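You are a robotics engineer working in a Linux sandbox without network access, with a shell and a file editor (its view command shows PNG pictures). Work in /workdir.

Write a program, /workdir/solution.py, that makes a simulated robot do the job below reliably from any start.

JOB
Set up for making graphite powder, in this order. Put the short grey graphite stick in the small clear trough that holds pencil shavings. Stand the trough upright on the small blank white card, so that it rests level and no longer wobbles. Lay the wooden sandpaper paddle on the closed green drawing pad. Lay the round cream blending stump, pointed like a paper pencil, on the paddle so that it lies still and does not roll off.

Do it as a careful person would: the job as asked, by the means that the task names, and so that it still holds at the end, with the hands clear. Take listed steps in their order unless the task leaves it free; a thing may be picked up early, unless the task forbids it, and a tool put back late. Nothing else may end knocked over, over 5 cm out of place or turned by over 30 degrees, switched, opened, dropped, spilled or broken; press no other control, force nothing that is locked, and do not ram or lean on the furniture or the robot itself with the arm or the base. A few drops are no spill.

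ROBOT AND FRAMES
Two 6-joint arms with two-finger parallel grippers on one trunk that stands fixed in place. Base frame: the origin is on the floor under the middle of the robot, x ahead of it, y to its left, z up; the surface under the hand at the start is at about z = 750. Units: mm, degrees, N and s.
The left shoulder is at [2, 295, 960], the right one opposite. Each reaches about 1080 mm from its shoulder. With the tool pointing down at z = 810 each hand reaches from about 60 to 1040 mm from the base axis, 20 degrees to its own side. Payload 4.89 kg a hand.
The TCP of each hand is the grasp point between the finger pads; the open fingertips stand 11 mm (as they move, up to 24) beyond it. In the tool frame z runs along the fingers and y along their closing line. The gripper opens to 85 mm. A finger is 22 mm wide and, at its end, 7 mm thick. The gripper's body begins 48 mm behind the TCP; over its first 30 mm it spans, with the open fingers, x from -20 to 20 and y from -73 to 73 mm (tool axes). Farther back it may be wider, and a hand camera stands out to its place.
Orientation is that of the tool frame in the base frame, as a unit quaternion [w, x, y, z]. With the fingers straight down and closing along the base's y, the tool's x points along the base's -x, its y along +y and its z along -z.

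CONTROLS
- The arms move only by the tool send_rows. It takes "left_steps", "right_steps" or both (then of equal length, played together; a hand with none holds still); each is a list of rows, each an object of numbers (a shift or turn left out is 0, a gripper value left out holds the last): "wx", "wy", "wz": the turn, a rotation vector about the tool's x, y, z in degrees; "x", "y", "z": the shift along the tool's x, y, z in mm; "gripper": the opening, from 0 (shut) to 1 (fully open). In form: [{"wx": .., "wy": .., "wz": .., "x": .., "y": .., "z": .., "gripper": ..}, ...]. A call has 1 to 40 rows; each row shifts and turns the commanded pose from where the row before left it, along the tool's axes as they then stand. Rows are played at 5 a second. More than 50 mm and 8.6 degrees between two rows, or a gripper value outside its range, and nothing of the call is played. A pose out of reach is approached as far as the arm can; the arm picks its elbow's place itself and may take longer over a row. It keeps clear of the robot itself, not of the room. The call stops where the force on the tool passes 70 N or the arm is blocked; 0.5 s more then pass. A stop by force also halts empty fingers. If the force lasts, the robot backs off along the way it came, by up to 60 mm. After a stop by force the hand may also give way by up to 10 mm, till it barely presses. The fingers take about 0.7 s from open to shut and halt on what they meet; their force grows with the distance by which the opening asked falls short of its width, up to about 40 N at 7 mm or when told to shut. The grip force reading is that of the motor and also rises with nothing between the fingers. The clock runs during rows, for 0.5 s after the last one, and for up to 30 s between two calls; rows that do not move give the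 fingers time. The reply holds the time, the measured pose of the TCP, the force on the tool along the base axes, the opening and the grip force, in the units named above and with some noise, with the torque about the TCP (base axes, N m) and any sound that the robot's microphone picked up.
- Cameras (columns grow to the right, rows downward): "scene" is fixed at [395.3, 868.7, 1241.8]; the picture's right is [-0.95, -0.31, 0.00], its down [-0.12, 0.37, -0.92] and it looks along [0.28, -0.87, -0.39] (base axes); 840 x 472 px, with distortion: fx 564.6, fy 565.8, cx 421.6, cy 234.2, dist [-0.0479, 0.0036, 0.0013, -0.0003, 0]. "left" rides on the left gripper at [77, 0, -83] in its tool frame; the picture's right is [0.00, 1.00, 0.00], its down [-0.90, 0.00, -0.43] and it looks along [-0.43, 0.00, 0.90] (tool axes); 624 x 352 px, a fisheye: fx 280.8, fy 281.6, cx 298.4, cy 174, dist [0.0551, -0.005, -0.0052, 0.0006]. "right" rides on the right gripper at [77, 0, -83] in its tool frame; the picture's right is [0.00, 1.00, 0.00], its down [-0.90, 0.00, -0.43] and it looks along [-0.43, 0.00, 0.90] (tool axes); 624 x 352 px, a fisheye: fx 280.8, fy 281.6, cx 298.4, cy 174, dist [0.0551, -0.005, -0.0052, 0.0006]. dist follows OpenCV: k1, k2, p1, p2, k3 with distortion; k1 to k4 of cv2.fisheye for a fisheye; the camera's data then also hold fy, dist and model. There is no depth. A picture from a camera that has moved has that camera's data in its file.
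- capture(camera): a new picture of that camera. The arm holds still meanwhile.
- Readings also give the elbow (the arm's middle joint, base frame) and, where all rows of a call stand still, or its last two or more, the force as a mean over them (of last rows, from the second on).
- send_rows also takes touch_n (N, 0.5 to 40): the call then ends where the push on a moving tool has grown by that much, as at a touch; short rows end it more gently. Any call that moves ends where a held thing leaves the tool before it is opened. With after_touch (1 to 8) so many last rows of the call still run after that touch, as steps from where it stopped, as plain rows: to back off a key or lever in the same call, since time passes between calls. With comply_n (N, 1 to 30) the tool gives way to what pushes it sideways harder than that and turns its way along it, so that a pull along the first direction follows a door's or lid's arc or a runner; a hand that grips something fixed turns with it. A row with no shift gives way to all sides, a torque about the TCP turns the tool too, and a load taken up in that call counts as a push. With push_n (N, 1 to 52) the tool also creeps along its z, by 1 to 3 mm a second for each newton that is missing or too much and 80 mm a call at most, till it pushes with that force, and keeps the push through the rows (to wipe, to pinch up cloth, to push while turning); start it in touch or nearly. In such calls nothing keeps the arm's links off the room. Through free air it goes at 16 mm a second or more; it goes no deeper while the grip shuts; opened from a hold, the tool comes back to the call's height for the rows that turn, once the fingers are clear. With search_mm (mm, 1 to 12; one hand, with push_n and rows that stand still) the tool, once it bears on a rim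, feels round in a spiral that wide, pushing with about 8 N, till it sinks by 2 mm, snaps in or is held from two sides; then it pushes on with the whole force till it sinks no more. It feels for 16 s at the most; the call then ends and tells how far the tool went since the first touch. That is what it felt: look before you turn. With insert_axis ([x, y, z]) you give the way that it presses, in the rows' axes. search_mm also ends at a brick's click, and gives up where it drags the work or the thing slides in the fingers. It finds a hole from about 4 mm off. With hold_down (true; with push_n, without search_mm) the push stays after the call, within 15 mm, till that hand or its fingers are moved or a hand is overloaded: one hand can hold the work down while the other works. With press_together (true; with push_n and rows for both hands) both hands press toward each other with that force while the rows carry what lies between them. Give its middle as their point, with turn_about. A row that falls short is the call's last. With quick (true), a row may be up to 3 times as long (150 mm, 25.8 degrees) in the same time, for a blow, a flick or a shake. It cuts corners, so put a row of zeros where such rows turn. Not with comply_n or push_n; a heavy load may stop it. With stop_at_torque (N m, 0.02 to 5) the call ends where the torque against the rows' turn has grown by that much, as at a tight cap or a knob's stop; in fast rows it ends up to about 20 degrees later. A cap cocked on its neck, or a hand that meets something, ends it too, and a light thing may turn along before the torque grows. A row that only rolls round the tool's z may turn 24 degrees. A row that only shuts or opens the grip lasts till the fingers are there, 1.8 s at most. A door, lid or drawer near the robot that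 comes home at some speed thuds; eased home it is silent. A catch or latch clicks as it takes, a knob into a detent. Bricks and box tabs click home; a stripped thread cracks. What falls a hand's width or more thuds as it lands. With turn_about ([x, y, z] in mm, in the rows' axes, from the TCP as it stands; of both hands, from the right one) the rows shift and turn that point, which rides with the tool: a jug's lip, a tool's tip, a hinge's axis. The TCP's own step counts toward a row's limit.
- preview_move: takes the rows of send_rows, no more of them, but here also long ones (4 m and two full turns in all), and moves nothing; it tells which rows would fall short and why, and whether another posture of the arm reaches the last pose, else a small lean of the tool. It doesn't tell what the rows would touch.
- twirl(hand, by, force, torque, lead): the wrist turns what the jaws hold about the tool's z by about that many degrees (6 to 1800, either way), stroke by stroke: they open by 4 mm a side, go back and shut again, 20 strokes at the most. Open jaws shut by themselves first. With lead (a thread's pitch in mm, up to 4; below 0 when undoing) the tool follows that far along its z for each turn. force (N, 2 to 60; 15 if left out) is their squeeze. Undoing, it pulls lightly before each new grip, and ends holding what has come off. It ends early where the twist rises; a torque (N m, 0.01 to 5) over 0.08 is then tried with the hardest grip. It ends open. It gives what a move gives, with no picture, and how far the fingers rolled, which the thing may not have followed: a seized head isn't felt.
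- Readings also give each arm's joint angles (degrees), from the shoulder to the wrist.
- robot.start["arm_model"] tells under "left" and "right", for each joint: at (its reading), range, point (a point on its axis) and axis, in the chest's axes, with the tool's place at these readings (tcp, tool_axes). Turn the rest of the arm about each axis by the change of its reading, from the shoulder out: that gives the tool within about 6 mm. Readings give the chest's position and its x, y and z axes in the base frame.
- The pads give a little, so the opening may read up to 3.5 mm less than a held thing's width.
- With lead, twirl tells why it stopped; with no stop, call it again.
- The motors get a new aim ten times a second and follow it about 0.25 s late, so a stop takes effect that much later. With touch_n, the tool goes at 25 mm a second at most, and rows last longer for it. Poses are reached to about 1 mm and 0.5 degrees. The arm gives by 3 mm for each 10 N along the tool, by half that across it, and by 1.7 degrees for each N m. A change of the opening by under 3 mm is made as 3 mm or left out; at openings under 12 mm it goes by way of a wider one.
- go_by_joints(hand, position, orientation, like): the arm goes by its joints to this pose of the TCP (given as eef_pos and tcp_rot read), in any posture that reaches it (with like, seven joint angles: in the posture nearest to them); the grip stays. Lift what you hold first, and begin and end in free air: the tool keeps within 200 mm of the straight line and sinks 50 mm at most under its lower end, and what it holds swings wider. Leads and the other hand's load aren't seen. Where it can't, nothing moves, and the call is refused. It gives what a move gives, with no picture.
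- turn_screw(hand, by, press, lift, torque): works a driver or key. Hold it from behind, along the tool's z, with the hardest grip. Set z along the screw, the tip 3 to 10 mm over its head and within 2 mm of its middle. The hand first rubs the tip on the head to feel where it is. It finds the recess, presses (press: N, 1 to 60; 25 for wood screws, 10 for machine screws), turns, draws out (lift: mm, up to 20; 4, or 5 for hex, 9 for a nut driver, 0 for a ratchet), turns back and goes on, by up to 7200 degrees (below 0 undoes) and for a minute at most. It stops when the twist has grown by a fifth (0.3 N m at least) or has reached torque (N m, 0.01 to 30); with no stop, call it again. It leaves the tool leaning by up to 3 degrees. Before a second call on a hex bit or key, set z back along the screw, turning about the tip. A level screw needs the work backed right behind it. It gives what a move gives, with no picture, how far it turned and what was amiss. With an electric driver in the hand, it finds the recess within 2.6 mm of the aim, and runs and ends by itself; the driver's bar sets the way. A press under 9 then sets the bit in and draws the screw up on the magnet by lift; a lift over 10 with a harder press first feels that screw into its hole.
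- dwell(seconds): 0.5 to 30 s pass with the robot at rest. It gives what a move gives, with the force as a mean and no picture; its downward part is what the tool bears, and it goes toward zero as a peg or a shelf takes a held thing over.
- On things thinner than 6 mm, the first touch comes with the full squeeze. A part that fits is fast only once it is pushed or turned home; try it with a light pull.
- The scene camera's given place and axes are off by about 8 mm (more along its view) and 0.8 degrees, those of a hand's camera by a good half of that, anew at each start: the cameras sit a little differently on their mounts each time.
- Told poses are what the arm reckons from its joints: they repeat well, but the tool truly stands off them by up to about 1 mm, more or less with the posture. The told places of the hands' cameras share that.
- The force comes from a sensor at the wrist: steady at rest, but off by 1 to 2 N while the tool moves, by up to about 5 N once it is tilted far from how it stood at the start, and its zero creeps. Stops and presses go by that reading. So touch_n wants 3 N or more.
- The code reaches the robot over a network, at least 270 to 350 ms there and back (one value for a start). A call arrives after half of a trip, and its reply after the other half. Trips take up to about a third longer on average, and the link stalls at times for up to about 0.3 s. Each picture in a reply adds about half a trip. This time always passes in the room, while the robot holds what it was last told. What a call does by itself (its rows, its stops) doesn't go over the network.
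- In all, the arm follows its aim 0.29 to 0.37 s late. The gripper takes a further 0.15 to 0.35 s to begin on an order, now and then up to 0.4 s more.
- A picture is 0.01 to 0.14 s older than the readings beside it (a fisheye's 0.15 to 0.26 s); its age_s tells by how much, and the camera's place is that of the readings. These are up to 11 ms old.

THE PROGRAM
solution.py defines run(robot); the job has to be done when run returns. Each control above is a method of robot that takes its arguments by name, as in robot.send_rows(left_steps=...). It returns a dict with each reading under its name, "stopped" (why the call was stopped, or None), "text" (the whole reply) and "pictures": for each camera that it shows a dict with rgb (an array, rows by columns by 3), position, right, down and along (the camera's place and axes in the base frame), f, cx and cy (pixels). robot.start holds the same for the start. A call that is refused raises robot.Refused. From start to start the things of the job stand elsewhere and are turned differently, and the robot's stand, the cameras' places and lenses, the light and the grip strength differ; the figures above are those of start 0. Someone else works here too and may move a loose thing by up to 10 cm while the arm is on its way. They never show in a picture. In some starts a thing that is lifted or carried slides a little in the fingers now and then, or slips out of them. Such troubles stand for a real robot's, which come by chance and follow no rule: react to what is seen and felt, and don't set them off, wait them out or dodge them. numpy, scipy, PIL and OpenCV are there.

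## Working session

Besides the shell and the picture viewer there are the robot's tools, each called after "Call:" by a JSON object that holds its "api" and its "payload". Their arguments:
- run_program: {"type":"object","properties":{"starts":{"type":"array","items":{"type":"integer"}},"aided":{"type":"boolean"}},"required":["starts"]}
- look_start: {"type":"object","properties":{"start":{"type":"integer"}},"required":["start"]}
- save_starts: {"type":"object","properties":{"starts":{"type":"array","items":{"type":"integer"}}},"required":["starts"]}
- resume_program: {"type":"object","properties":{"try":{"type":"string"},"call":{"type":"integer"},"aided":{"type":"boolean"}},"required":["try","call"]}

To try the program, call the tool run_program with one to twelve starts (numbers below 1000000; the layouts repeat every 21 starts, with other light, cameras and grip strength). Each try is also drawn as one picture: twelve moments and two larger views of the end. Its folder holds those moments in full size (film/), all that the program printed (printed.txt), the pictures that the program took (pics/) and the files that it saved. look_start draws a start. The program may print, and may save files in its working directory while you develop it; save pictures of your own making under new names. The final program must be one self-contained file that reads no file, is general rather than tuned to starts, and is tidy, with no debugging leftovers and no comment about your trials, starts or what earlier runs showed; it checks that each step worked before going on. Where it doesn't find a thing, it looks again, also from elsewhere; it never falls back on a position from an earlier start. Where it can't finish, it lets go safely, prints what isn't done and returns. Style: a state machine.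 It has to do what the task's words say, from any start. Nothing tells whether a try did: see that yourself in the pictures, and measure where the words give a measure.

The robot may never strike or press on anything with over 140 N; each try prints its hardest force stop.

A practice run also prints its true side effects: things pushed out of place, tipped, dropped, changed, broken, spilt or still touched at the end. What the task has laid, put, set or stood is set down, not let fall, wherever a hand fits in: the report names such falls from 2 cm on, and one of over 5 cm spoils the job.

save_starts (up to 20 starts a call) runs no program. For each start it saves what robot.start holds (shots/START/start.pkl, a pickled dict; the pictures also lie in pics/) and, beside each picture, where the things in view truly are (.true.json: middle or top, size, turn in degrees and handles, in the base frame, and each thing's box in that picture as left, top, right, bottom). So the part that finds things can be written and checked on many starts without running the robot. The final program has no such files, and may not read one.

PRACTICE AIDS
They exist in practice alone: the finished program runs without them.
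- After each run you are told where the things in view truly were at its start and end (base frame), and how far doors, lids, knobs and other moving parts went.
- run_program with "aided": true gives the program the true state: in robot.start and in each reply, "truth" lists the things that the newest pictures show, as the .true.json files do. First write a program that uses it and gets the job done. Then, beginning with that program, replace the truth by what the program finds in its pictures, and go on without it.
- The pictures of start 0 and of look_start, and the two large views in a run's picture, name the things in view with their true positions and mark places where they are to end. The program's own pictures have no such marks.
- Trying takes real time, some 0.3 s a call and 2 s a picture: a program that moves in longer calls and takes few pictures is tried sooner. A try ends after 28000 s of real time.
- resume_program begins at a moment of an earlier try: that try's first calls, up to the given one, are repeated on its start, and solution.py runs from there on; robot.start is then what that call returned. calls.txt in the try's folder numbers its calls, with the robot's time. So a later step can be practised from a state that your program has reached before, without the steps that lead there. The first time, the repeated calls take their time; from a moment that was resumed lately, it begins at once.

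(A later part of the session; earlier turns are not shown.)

View /workdir/view/scenes0.png

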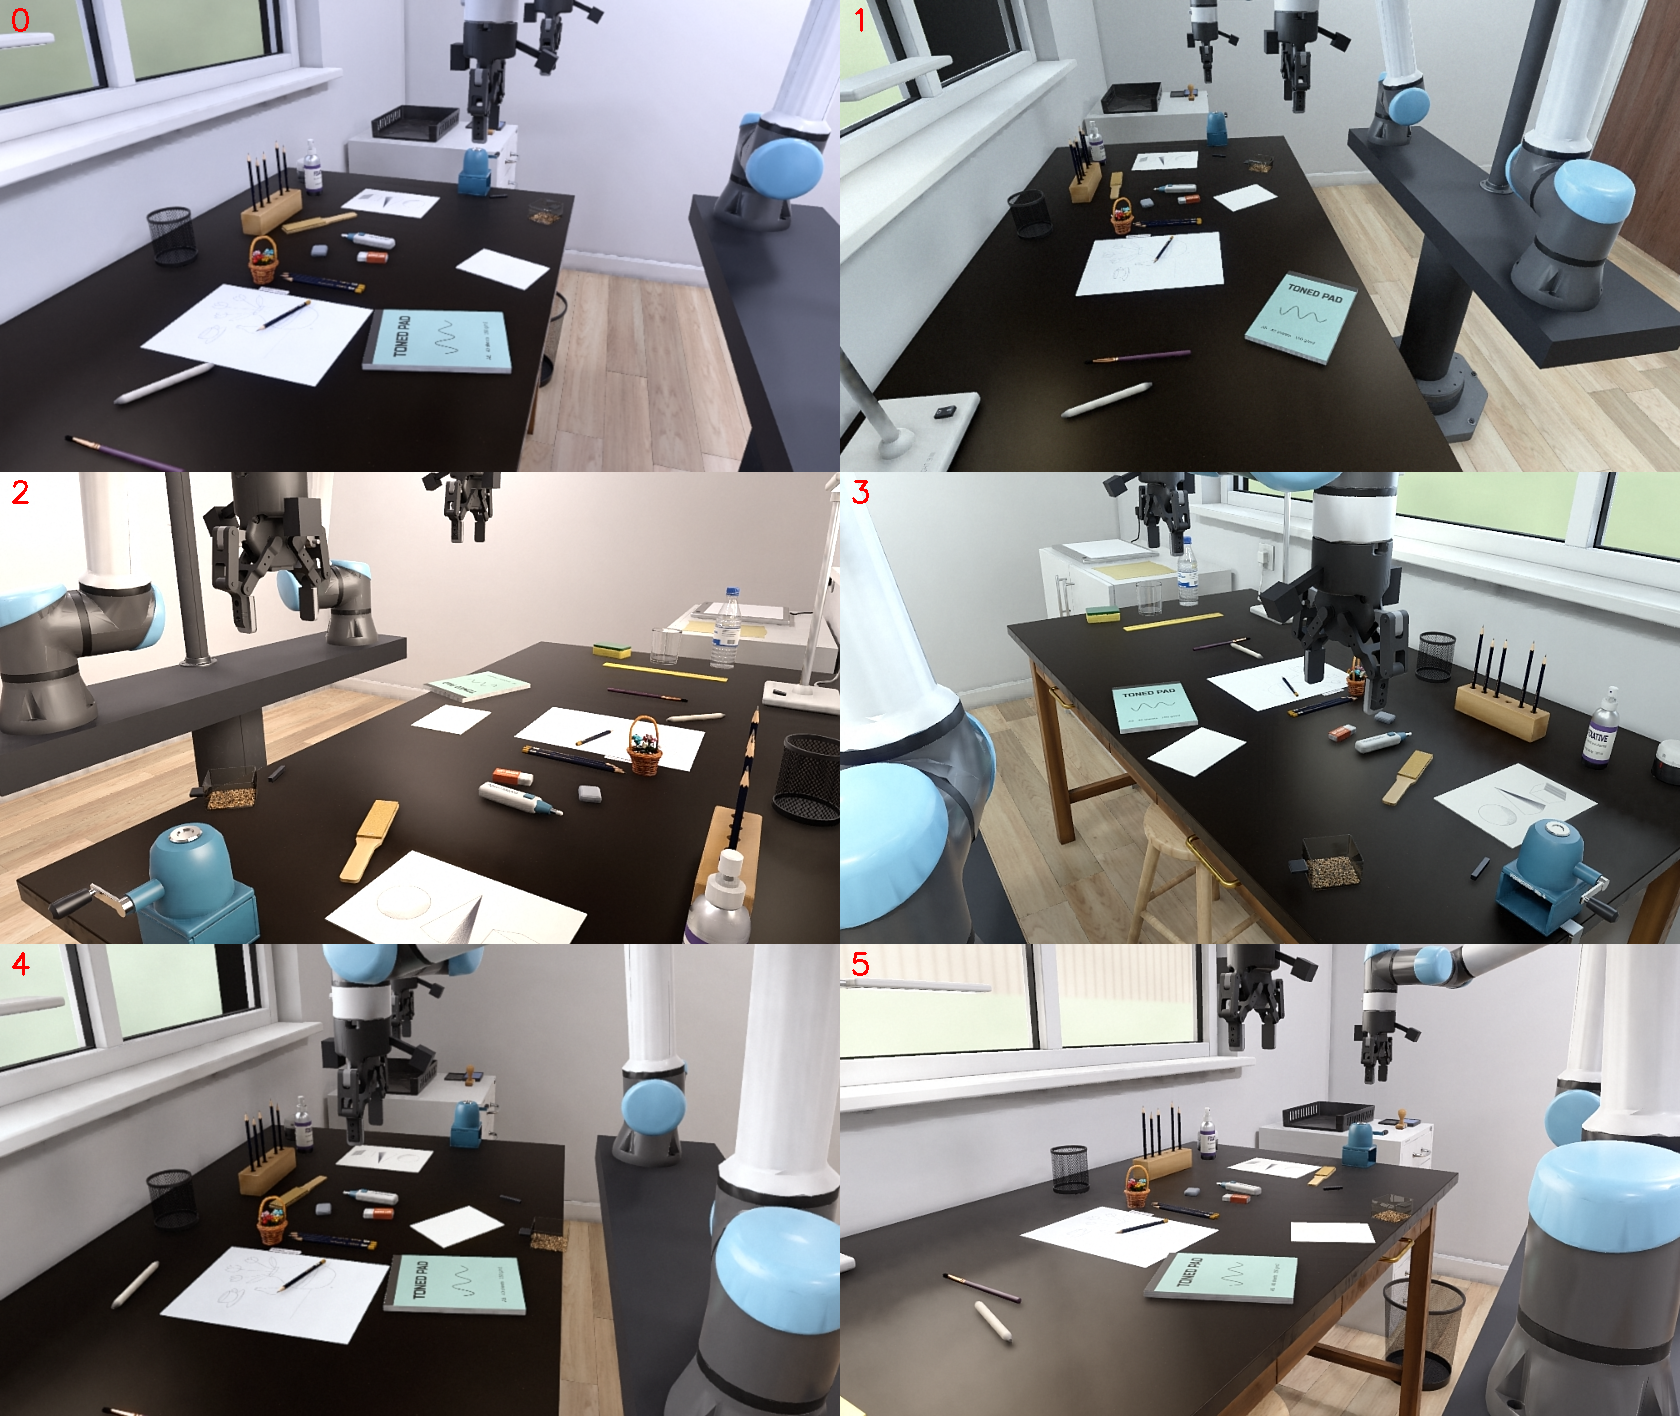

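View /workdir/view/scenes1.png

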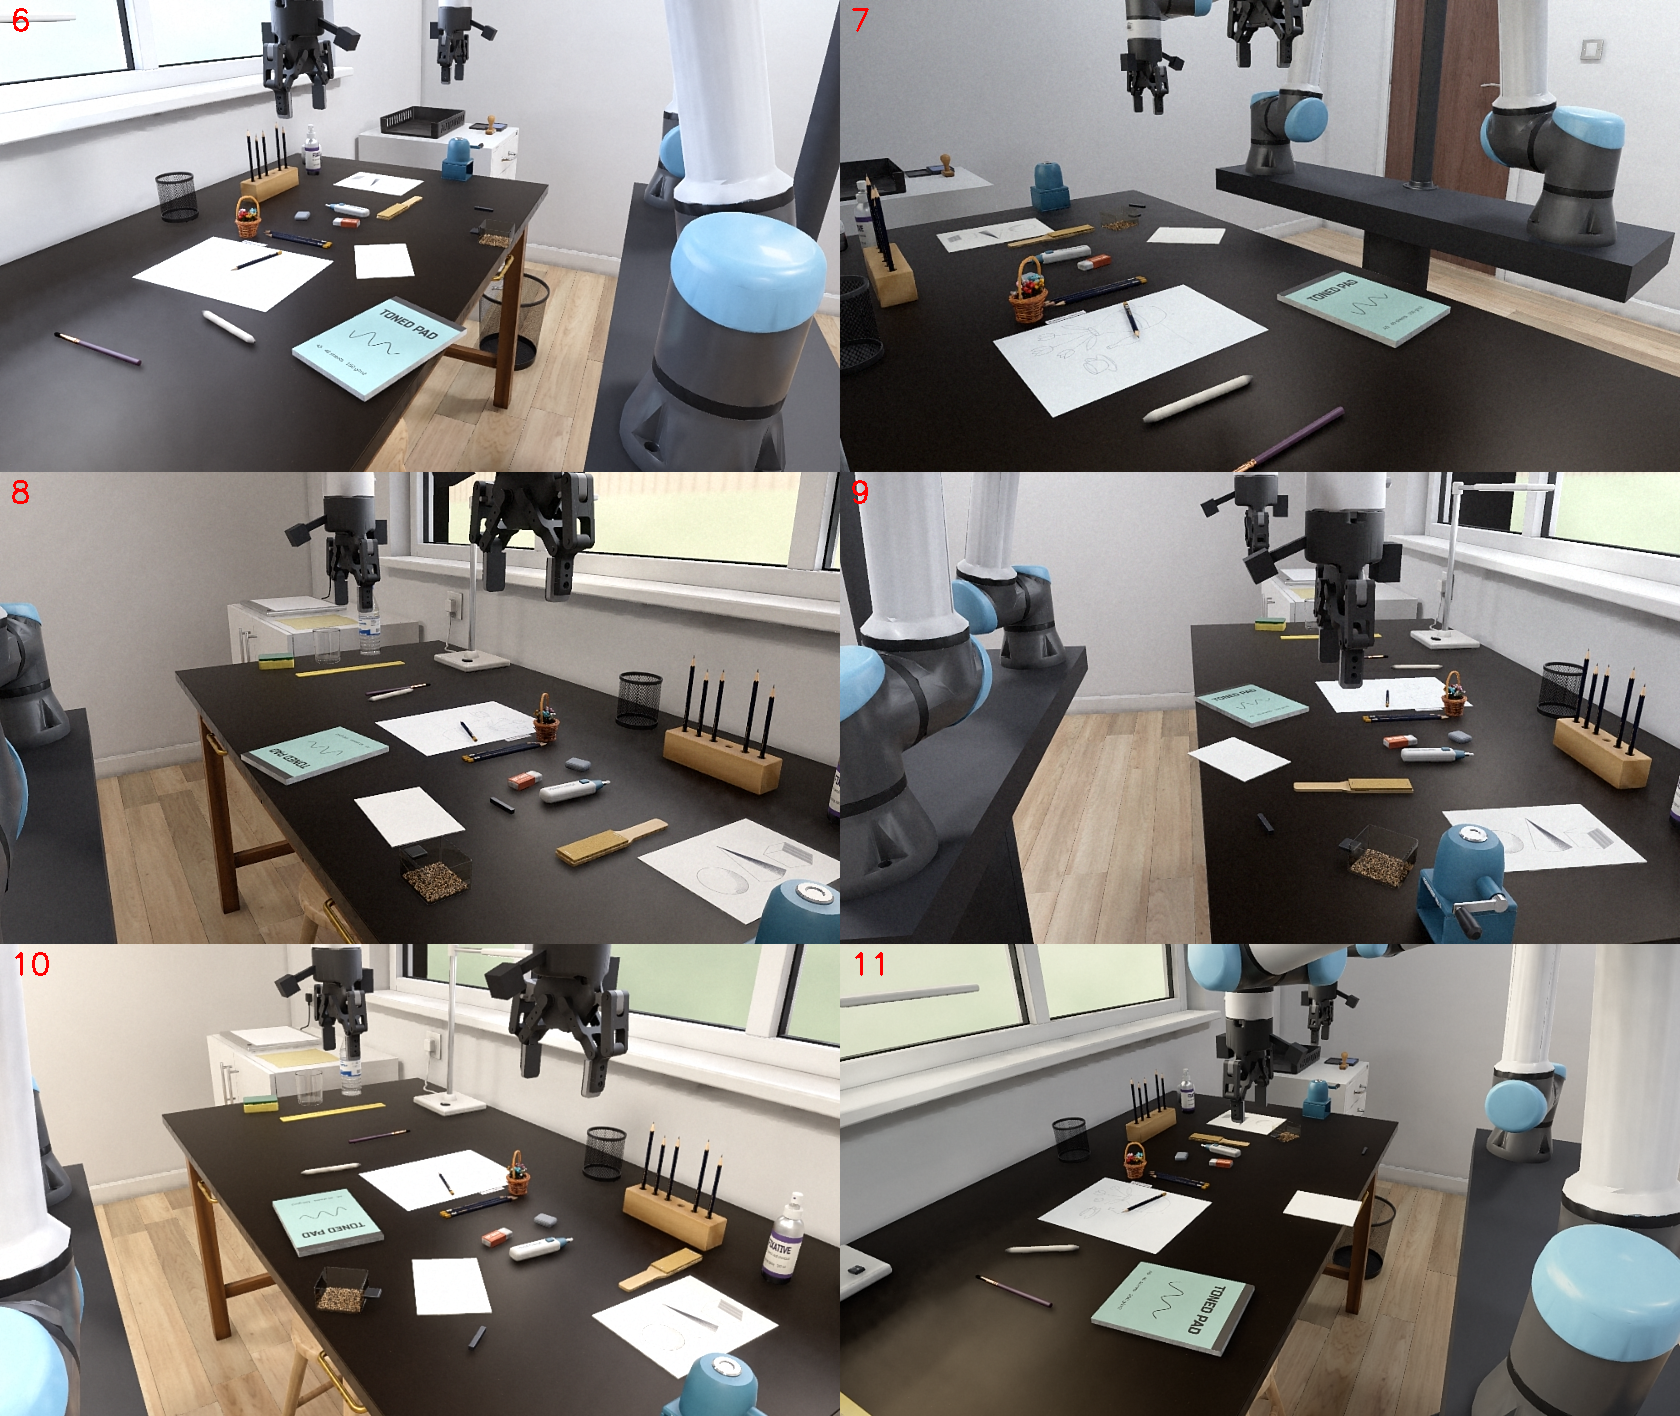

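View /workdir/view/scenes2.png

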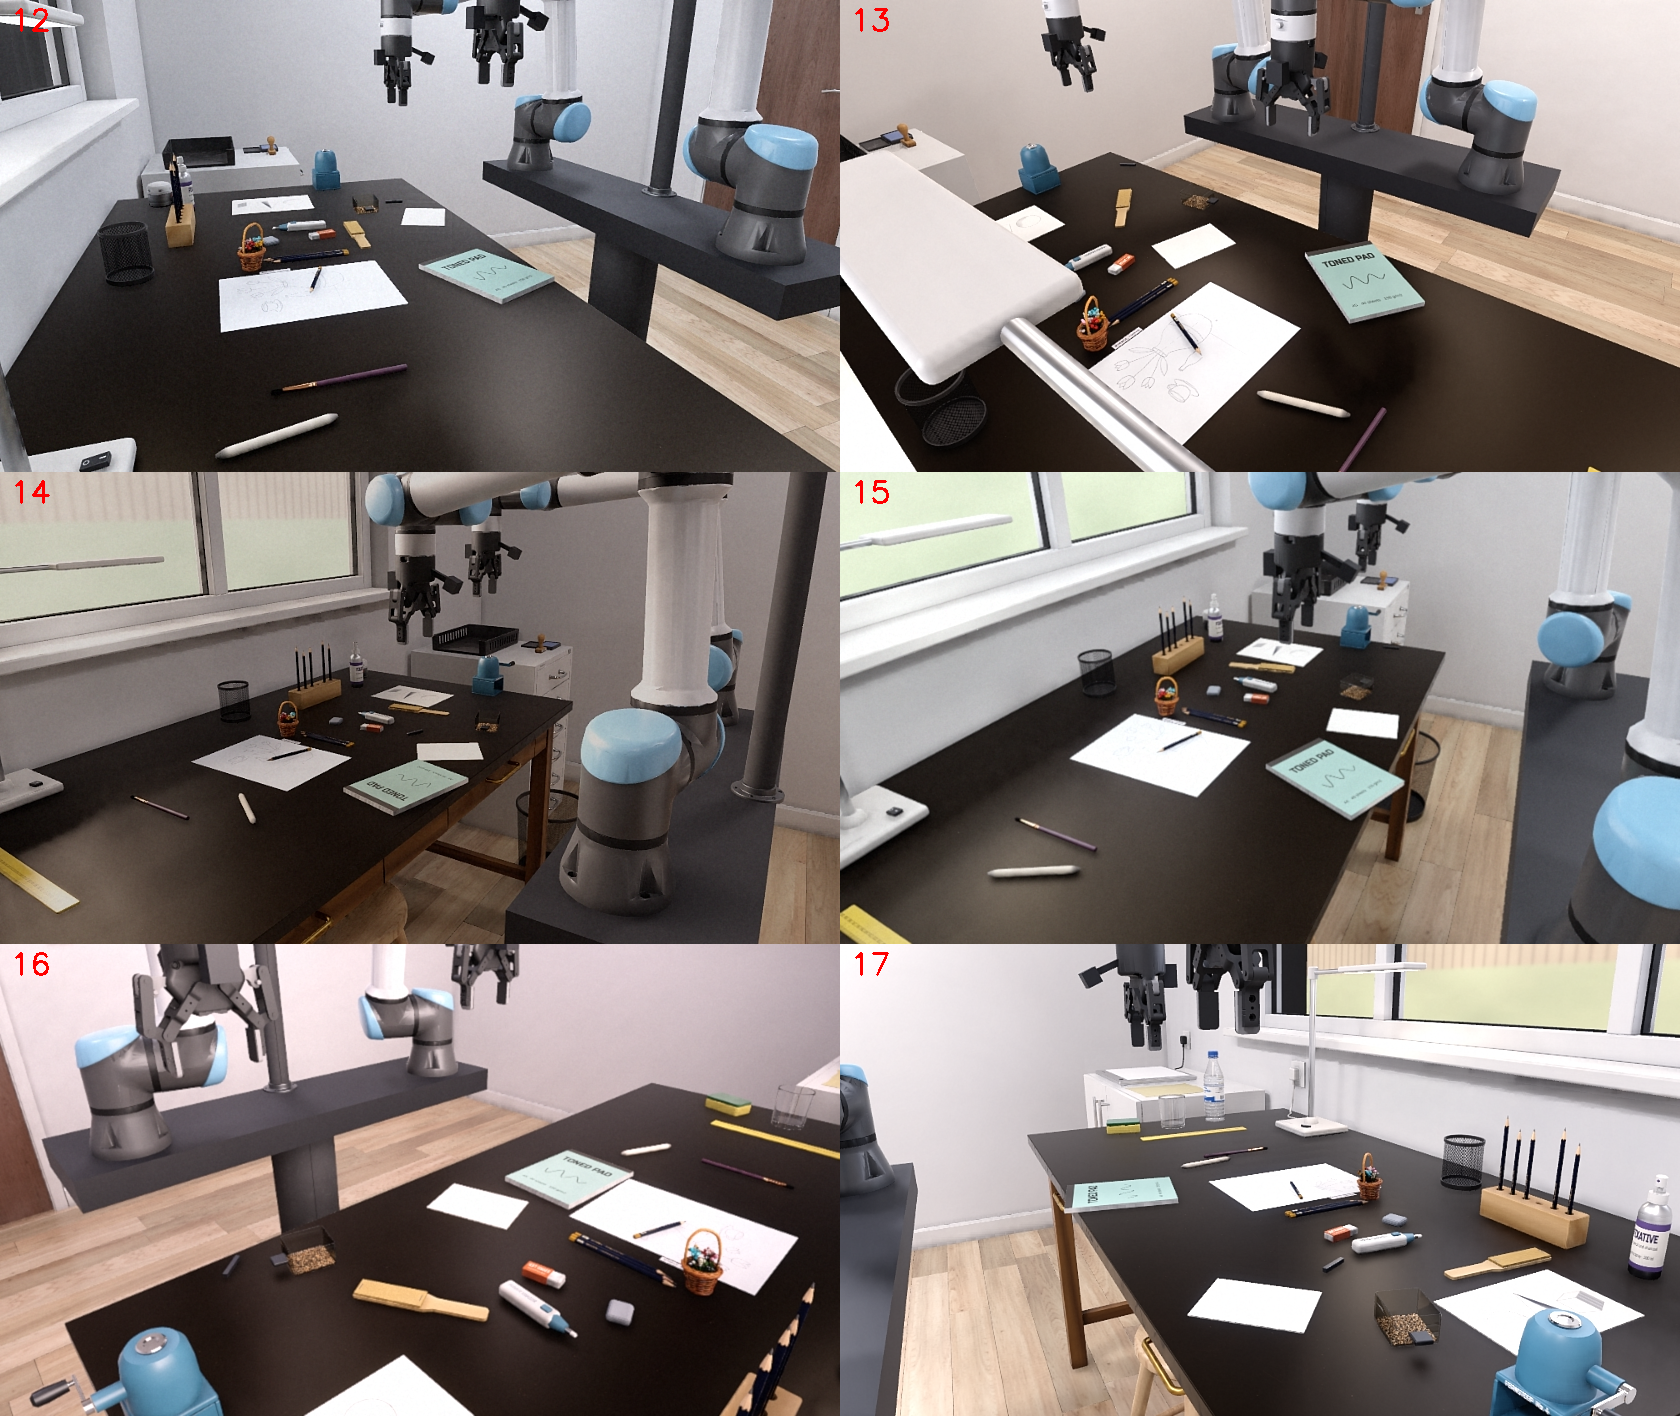

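```bash
cd /workdir; python3 - <<'E'
import cv2,numpy as np
for k in range(2):
    ims=[cv2.imread(f'/workdir/shots/{s}/pics/000_right.png') if s<21 else np.zeros((352,624,3),np.uint8) for s in range(12*k,12*k+12)]
    for i,im in enumerate(ims): cv2.putText(im,str(12*k+i),(10,30),0,1,(0,0,255),2)
    cv2.imwrite(f'/workdir/view/right{k}.png',np.vstack([np.hstack(ims[i:i+3]) for i in (0,3,6,9)]))
E
```

```text
(no output)
```

View /workdir/view/right0.png

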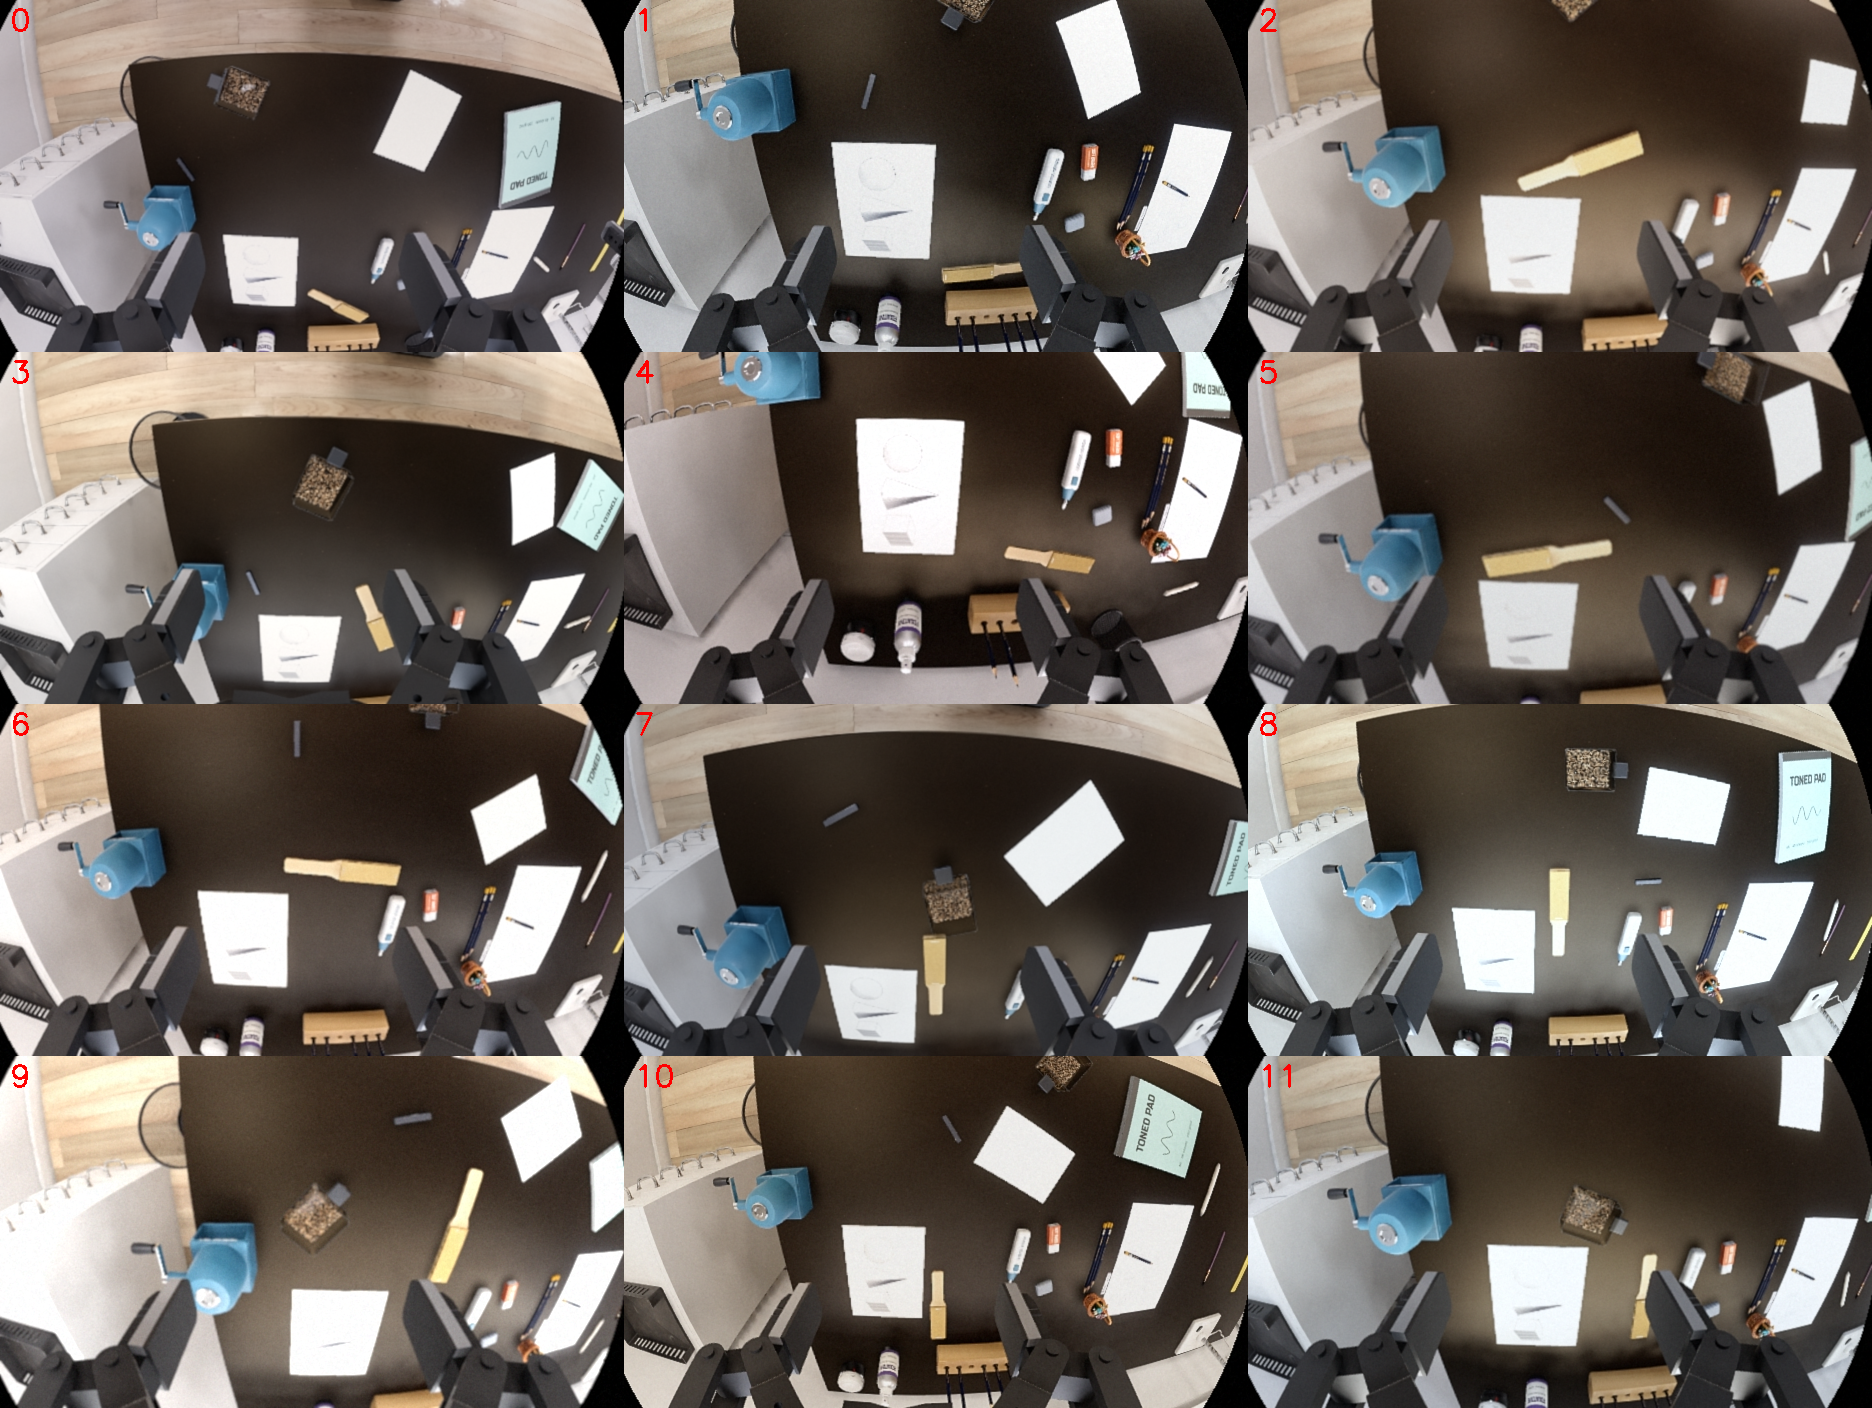

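```bash
cd /workdir; cat > dev/base.py <<'E'
import numpy as np, time, pickle
from scipy.spatial.transform import Rotation as Rot
def pose(r,h):
    w,x,y,z=r[h+'_tcp_rot']
    return np.array(r[h+'_eef_pos'],float),Rot.from_quat([x,y,z,w]).as_matrix()
DOWN=np.diag([-1.,1,-1])
def ori(yaw=0,pitch=0,roll=0):
    return Rot.from_euler('z',yaw,degrees=True).as_matrix()@Rot.from_euler('y',-pitch,degrees=True).as_matrix()@Rot.from_euler('x',roll,degrees=True).as_matrix()@DOWN
def rows(p0,R0,p1,R1,step=45,turn=8,grip=None):
    w=Rot.from_matrix(R0.T@R1).as_rotvec(degrees=True)
    n=int(max(1,np.ceil(np.linalg.norm(p1-p0)/step),np.ceil(np.linalg.norm(w)/turn)))
    out=[];R=R0
    for i in range(n):
        d=R.T@(p1-p0)/n
        r=dict(x=float(d[0]),y=float(d[1]),z=float(d[2]),wx=float(w[0]/n),wy=float(w[1]/n),wz=float(w[2]/n))
        if grip is not None: r['gripper']=grip
        out.append(r)
        R=R@Rot.from_rotvec(w/n,degrees=True).as_matrix()
    return out
class B:
    def __init__(s,robot): s.robot=robot; s.r=robot.start; s.n=0
    def go(s,h,p,R=None,step=45,grip=None,verbose=True,**kw):
        p0,R0=pose(s.r,h)
        if R is None: R=R0
        p=np.array(p,float)
        t=time.time()
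        s.r=s.robot.send_rows(**{h+'_steps':rows(p0,R0,p,R,step,grip=grip)},**kw)
        p1,R1=pose(s.r,h)
        if verbose: print('go',h,p.round(1),'err',(p1-p).round(1),np.round(Rot.from_matrix(R1@R.T).as_rotvec(degrees=True),2),'stop',s.r['stopped'],list(s.r.get('pictures',{})),'t',s.r['t'],'F',s.r[h+'_wrist_force'],'open',s.r[h+'_opening'],s.r[h+'_grasp_force'],'real %.1f'%(time.time()-t))
        return s.r
    def cap(s,c):
        r=s.robot.capture(camera=c)
        return r
    def truth(s,name):
        return [t for t in s.robot.start['truth'] if t['name']==name][0]
E
cat dev/base.py > solution.py; cat >> solution.py <<'E'
def run(robot):
    b=B(robot)
    print([m for m in dir(robot) if not m.startswith('_')])
    print(type(robot.start['truth']), str(robot.start['truth'])[:300])
    r=b.go('right',[493,-411,900],ori(0))
    print(r['text']); print(list(r))
    t=time.time(); r=b.cap('right'); print(time.time()-t); print(r['text']); print(list(r))
    b.go('right',[493,-411,830],ori(-23)); b.cap('right')
    b.go('right',[493,-411,830],ori(67)); b.cap('right')
    b.go('right',[600,-480,900],ori(29),grip=0.35); b.cap('right')
    p0,R0=pose(b.r,'right')
    r=robot.preview_move(right_steps=rows(p0,R0,np.array([988,-219,800.]),ori(52),step=200)); print(r['text']); print({k:v for k,v in r.items() if k!='text'})
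    b.go('right',[900,-219,950],ori(0,10)); b.cap('right')
    b.go('left',[850,376,880],ori(0,0)); b.cap('left'); b.cap('scene')
E
```

```text
(no output)
```

Call:
{"api": "run_program", "payload": {"starts": [0], "aided": true}}

```text
start 0: the program ran to its end; ended at 18 s after 14 calls; force stops 0; side effects: none; picture: runs/003_start0/film.png
truly, at the start (base frame, mm): graphite stick middle [629.0, -515.0, 753.0], turned 119.0 degrees; shavings tray middle [493.0, -411.0, 769.0], turned -23.0 degrees; small mount board middle [546.0, -117.0, 751.0], turned -19.0 degrees; sandpaper lead pointer middle [988.0, -219.0, 754.0], turned 52.0 degrees; drawing pad middle [597.0, 159.0, 755.0], turned -75.0 degrees; blending stump middle [920.0, 376.0, 755.0], turned 57.0 degrees; block eraser middle [800.0, -75.0, 756.0], turned 10.0 degrees; drawing pencil middle [848.0, 54.0, 753.0], turned -1.0 degrees; drawing pencil middle [853.0, 46.0, 753.0], turned -1.0 degrees; drawing pencil middle [855.0, 39.0, 753.0], turned -1.0 degrees; drawing pencil middle [857.0, 170.0, 754.0], turned 71.0 degrees; battery eraser middle [834.0, -144.0, 759.0], turned -6.0 degrees; sharpener crank middle [675.0, -626.0, 830.0], turned to 90.0 degrees (shut 0.0, open 360.0)
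truly, at the end (base frame, mm): graphite stick middle [629.0, -515.0, 753.0], turned 119.0 degrees; shavings tray middle [493.0, -411.0, 769.0], turned -23.0 degrees; small mount board middle [546.0, -117.0, 751.0], turned -19.0 degrees; sandpaper lead pointer middle [988.0, -219.0, 754.0], turned 52.0 degrees; drawing pad middle [597.0, 159.0, 755.0], turned -75.0 degrees; blending stump middle [920.0, 376.0, 755.0], turned 57.0 degrees; blending brush middle [880.0, 500.0, 754.0], turned 0.0 degrees; eraser button middle [854.0, -146.0, 769.0], slid to -0.0 (shut 0.0, open 2.0); eraser nib middle [895.0, -151.0, 759.0], turned to -0.0 degrees (shut 0.0, open 360.0); sketch sheet middle [875.0, 208.0, 750.0], its own corners [[726.0, 313.0, 750.0], [727.0, 103.0, 750.0], [1024.0, 103.0, 750.0], [1023.0, 313.0, 750.0]], 100% lying open; battery eraser middle [834.0, -144.0, 759.0], turned -6.0 degrees; drawing pencil middle [1100.0, -242.0, 845.0], turned -90.0 degrees; drawing pencil middle [1100.0, -186.0, 839.0], turned -90.0 degrees; drawing pencil middle [1100.0, -270.0, 836.0], turned -90.0 degrees; drawing pencil middle [1100.0, -158.0, 836.0], turned -90.0 degrees; kneaded eraser middle [915.0, -70.0, 756.0]
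truly, parts that move: sharpener crank turns from 0 (shut) to 360 (open) degrees: 90 at the start, 90 to 90 on the way, 90 at the end; eraser button slides from 0 (shut) to 2 (open) mm: -0 at the start, -0 to -0 on the way, -0 at the end; eraser nib turns from 0 (shut) to 360 (open) degrees: -0 at the start, -0 to -0 on the way, -0 at the end
 posture reaches the last pose from here; it does with the tool turned by [24.0, -18.0, 0.0] degrees about the base axes)', 'truth': [{'name': 'graphite stick', 'centre': [629.0, -515.0, 753.0], 'size': [7.0, 47.0, 7.0], 'yaw': 119.0, 'tilt': 0, 'foot_top_z': [750.0, 757.0]}, {'name': 'shavings tray', 'centre': [493.0, -411.0, 769.0], 'size': [58.0, 88.0, 38.0], 'yaw': -23.0, 'tilt': 0, 'foot_top_z': [750.0, 788.0]}, {'name': 'small mount board', 'centre': [546.0, -117.0, 751.0], 'size': [148.0, 105.0, 2.0], 'yaw': -19.0, 'tilt': 0, 'foot_top_z': [750.0, 752.0]}, {'name': 'sandpaper lead pointer', 'centre': [988.0, -219.0, 754.0], 'size': [180.0, 32.0, 9.0], 'yaw': 52.0, 'tilt': 0, 'foot_top_z': [750.0, 759.0]}, {'name': 'drawing pad', 'centre': [597.0, 159.0, 755.0], 'size': [148.0, 210.0, 10.0], 'yaw': -75.0, 'tilt': 0, 'foot_top_z': [750.0, 760.0]}, {'name': 'blending stump', 'centre': [920.0, 376.0, 755.0], 'size': [135.0, 11.0, 11.0], 'yaw': 57.0, 'tilt': 0, 'foot_top_z': [750.0, 761.0]}, {'name': 'sharpener crank', 'centre': [675.0, -626.0, 830.0], 'handles': [[660.0, -640.0, 830.0]], 'moves': 'turns', 'axis': [0.0, 1.0, 0.0], 'pivot': [700.0, -614.0, 830.0], 'now': 90.0, 'shut_open': [0.0, 360.0]}, {'name': 'shading study', 'centre': [880.0, -395.0, 751.0], 'size': [210.0, 148.0, 2.0], 'yaw': -2.0, 'tilt': 0, 'foot_top_z': [750.0, 752.0]}, {'name': 'block eraser', 'centre': [800.0, -75.0, 756.0], 'size': [58.0, 23.0, 12.0],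 'yaw': 10.0, 'tilt': 0, 'foot_top_z': [750.0, 762.0]}, {'name': 'drawing pencil', 'centre': [848.0, 54.0, 753.0], 'size': [160.0, 8.0, 7.0], 'yaw': -1.0, 'tilt': 0, 'foot_top_z': [750.0, 757.0]}, {'name': 'drawing pencil', 'centre': [853.0, 46.0, 753.0], 'size': [172.0, 8.0, 7.0], 'yaw': -1.0, 'tilt': 120, 'foot_top_z': [748.0, 758.0]}, {'name': 'drawing pencil', 'centre': [855.0, 39.0, 753.0], 'size': [173.0, 8.0, 7.0], 'yaw': -1.0, 'tilt': 1, 'foot_top_z': [750.0, 757.0]}, {'name': 'battery eraser', 'centre': [834.0, -144.0, 759.0], 'size': [107.0, 25.0, 18.0], 'yaw': -6.0, 'tilt': 0, 'foot_top_z': [750.0, 768.0]}, {'name': 'drawing pencil', 'centre': [857.0, 170.0, 754.0], 'size': [116.0, 8.0, 7.0], 'yaw': 71.0, 'tilt': 0, 'foot_top_z': [750.0, 757.0]}], 'pictures': {}}
go right [ 900. -219.  950.] err [-1.3  2.1  0.3] [-0.13 -0.1   0.22] stop None [] t 13.8 F [-0.4, 0.5, -0.5] open 30.0 0.0 real 2.8
go left [850. 376. 880.] err [ 0.8  0.4 -0.4] [-0.11  0.11  0.  ] stop None [] t 17.4 F [0.1, -0.9, 0.2] open 85.2 0.0 real 3.3
```

```bash
cd /workdir; ls runs/003_start0 runs/003_start0/pics runs/003_start0/film; cut -c1-900 runs/003_start0/printed.txt; cat runs/003_start0/calls.txt | cut -c1-200
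```

```text
runs/003_start0:
calls.txt
film
film.png
pics
printed.txt
solution.py

runs/003_start0/film:
00_0s.png
01_0s.png
02_8s.png
03_8s.png
04_8s.png
05_14s.png
06_14s.png
07_18s.png
08_18s.png
09_18s.png
10_18s.png
11_18s.png

runs/003_start0/pics:
000_left.json
000_left.png
000_right.json
000_right.png
000_scene.json
000_scene.png
002_right.json
002_right.png
004_right.json
004_right.png
007_right.json
007_right.png
009_right.json
009_right.png
013_right.json
013_right.png
015_left.json
015_left.png
016_scene.json
016_scene.png
['Refused', 'start']
<class 'list'> [{'name': 'graphite stick', 'centre': [629.0, -515.0, 753.0], 'size': [7.0, 47.0, 7.0], 'yaw': 119.0, 'tilt': 0, 'foot_top_z': [750.0, 757.0]}, {'name': 'shavings tray', 'centre': [493.0, -411.0, 769.0], 'size': [58.0, 88.0, 38.0], 'yaw': -23.0, 'tilt': 0, 'foot_top_z': [750.0, 788.0]}, {'name': 'sm
go right [ 493. -411.  900.] err [-0.3 -0.4 -0.2] [ 0.23  0.   -0.11] stop None [] t 2.0 F [0.0, 0.9, 0.3] open 85.2 0.0 real 2.0
t: 2.0
left_eef_pos: [558.9, 43.0, 1056.9]
left_tcp_rot: [0.0, 0.0, 1.0, 0.0]
left_wrist_force: [0.0, 0.2, -0.3]
left_wrist_torque: [-0.03, 0.01, 0.0]
left_opening: 85.2
left_grasp_force: 0.1
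left_joint angles: [24.7, 17.1, 0.0, 82.9, 99.9, 90.0, 24.7]
left_elbow: [170.0, 362.1, 1365.9]
right_eef_pos: [492.7, -411.4, 899.8]
right_tcp_rot: [0.0, 0.001, 1.0, 0.002]
right_wrist_force: [0.0, 0.9, 0.3]
right_wrist_torque: [-0.14, 0.0, 0.02]
right_opening: 85.2
right_grasp_force: 0.0
right_joint angles: [-17.0, 0.5, 0.0, 127.8, 128.2, 89.9, -16.9]
right_elbow: [66.1, -414.0, 1385.0]
right joints allow a turn about the tool's z of: [190.0, -150.0]
chest position: [0.1, -0.1, 960.1]
chest axes: [[1.0, 0.0, 0.0], [0.0, 1.0, -0.0001], [0.0, 0.0001, 1.0]]
['stopped', 'text', 't', 'left_eef_pos', 'left_tcp_rot', 'left_wrist_force', 'left_wrist_torque', 'left_opening', 'left_grasp_force', 'left_joint angles', 'left_elbow', 'right_eef_pos', 'right_tcp_rot', 'right_wrist_force', 'right_wrist_torque', 'right_opening', 'right_grasp_force', 'right_joint angles', 'right_elbow', "right joints allow a turn about the tool's z of", 'chest position', 'chest axes', 'truth', 'pictures']
1.6160194873809814
taken
['stopped', 'text', 'taken', 'truth', 'pictures']
go right [ 493. -411.  830.] err [ 0.4 -0.2  0.1] [-0.14 -0.09  0.04] stop None [] t 3.9 F [-0.4, 1.1, 0.7] open 85.2 0.0 real 1.8
go right [ 493. -411.  830.] err [ 0.9 -0.4  0.1] [-0.06  0.1   0.32] stop None [] t 7.8 F [0.2, 1.0, -1.1] open 85.2 0.1 real 3.7
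go right [ 600. -480.  900.] err [-0.4 -0.5  0.6] [ 0.16  0.28 -0.29] stop None [] t 10.2 F [-0.8, 1.6, -0.7] open 30.0 0.1 real 2.4
right hand would fall short: row 3 (row 3: joint 3 at its end (1 is at the shoulder); short by 28.0 mm and 1.0 degrees; no clear posture reaches the last pose from here; it does with the tool turned by [24.0, -18.0, 0.0] degrees about the base axes)
{'stopped': None, 'right hand would fall short': 'row 3 (row 3: joint 3 at its end (1 is at the shoulder); short by 28.0 mm and 1.0 degrees; no clear posture reaches the last pose from here; it does with the tool turned by [24.0, -18.0, 0.0] degrees about the base axes)', 'truth': [{'name': 'graphite stick', 'centre': [629.0, -515.0, 753.0], 'size': [7.0, 47.0, 7.0], 'yaw': 119.0, 'tilt': 0, 'foot_top_z': [750.0, 757.0]}, {'name': 'shavings tray', 'centre': [493.0, -411.0, 769.0], 'size': [58.0, 88.0, 38.0], 'yaw': -23.0, 'tilt': 0, 'foot_top_z': [750.0, 788.0]}, {'name': 'small mount board', 'centre': [546.0, -117.0, 751.0], 'size': [148.0, 105.0, 2.0], 'yaw': -19.0, 'tilt': 0, 'foot_top_z': [750.0, 752.0]}, {'name': 'sandpaper lead pointer', 'centre': [988.0, -219.0, 754.0], 'size': [180.0, 32.0, 9.0], 'yaw': 52.0, 'tilt': 0, 'foot_top_z': [750.0, 759.0]}, {'name': 'drawing pad', 'cent
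go right [ 900. -219.  950.] err [-1.3  2.1  0.3] [-0.13 -0.1   0.22] stop None [] t 13.8 F [-0.4, 0.5, -0.5] open 30.0 0.0 real 2.8
go left [850. 376. 880.] err [ 0.8  0.4 -0.4] [-0.11  0.11  0.  ] stop None [] t 17.4 F [0.1, -0.9, 0.2] open 85.2 0.0 real 3.3
1 2.0 s send_rows
2 2.3 s capture
3 3.9 s send_rows
4 4.2 s capture
5 7.8 s send_rows
6 8.1 s capture
7 10.2 s send_rows
8 10.5 s capture
9 11.1 s preview_move
10 13.8 s send_rows
11 14.1 s capture
12 17.4 s send_rows
13 17.7 s capture
14 18.1 s capture
```

```bash
cd /workdir; cat > dev/mont.py <<'E'
import cv2,sys,numpy as np
out=sys.argv[1]; cols=int(sys.argv[2]); sc=float(sys.argv[3])
ims=[]
for f in sys.argv[4:]:
    im=cv2.imread(f); im=cv2.resize(im,None,fx=sc,fy=sc,interpolation=cv2.INTER_CUBIC if sc>1 else cv2.INTER_AREA)
    cv2.putText(im,'/'.join(f.split('/')[-3:]).replace('/pics','').replace('.png',''),(5,15),0,0.5,(0,0,255),1); ims.append(im)
H=max(i.shape[0] for i in ims);W=max(i.shape[1] for i in ims)
ims=[cv2.copyMakeBorder(i,0,H-i.shape[0],0,W-i.shape[1],0) for i in ims]
while len(ims)%cols: ims.append(np.zeros_like(ims[0]))
cv2.imwrite(out,np.vstack([np.hstack(ims[i:i+cols]) for i in range(0,len(ims),cols)]))
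E
P=runs/003_start0/pics; python3 dev/mont.py view/a.png 2 1.4 $P/002_right.png $P/004_right.png $P/007_right.png $P/009_right.png $P/013_right.png $P/015_left.png
```

```text
(no output)
```

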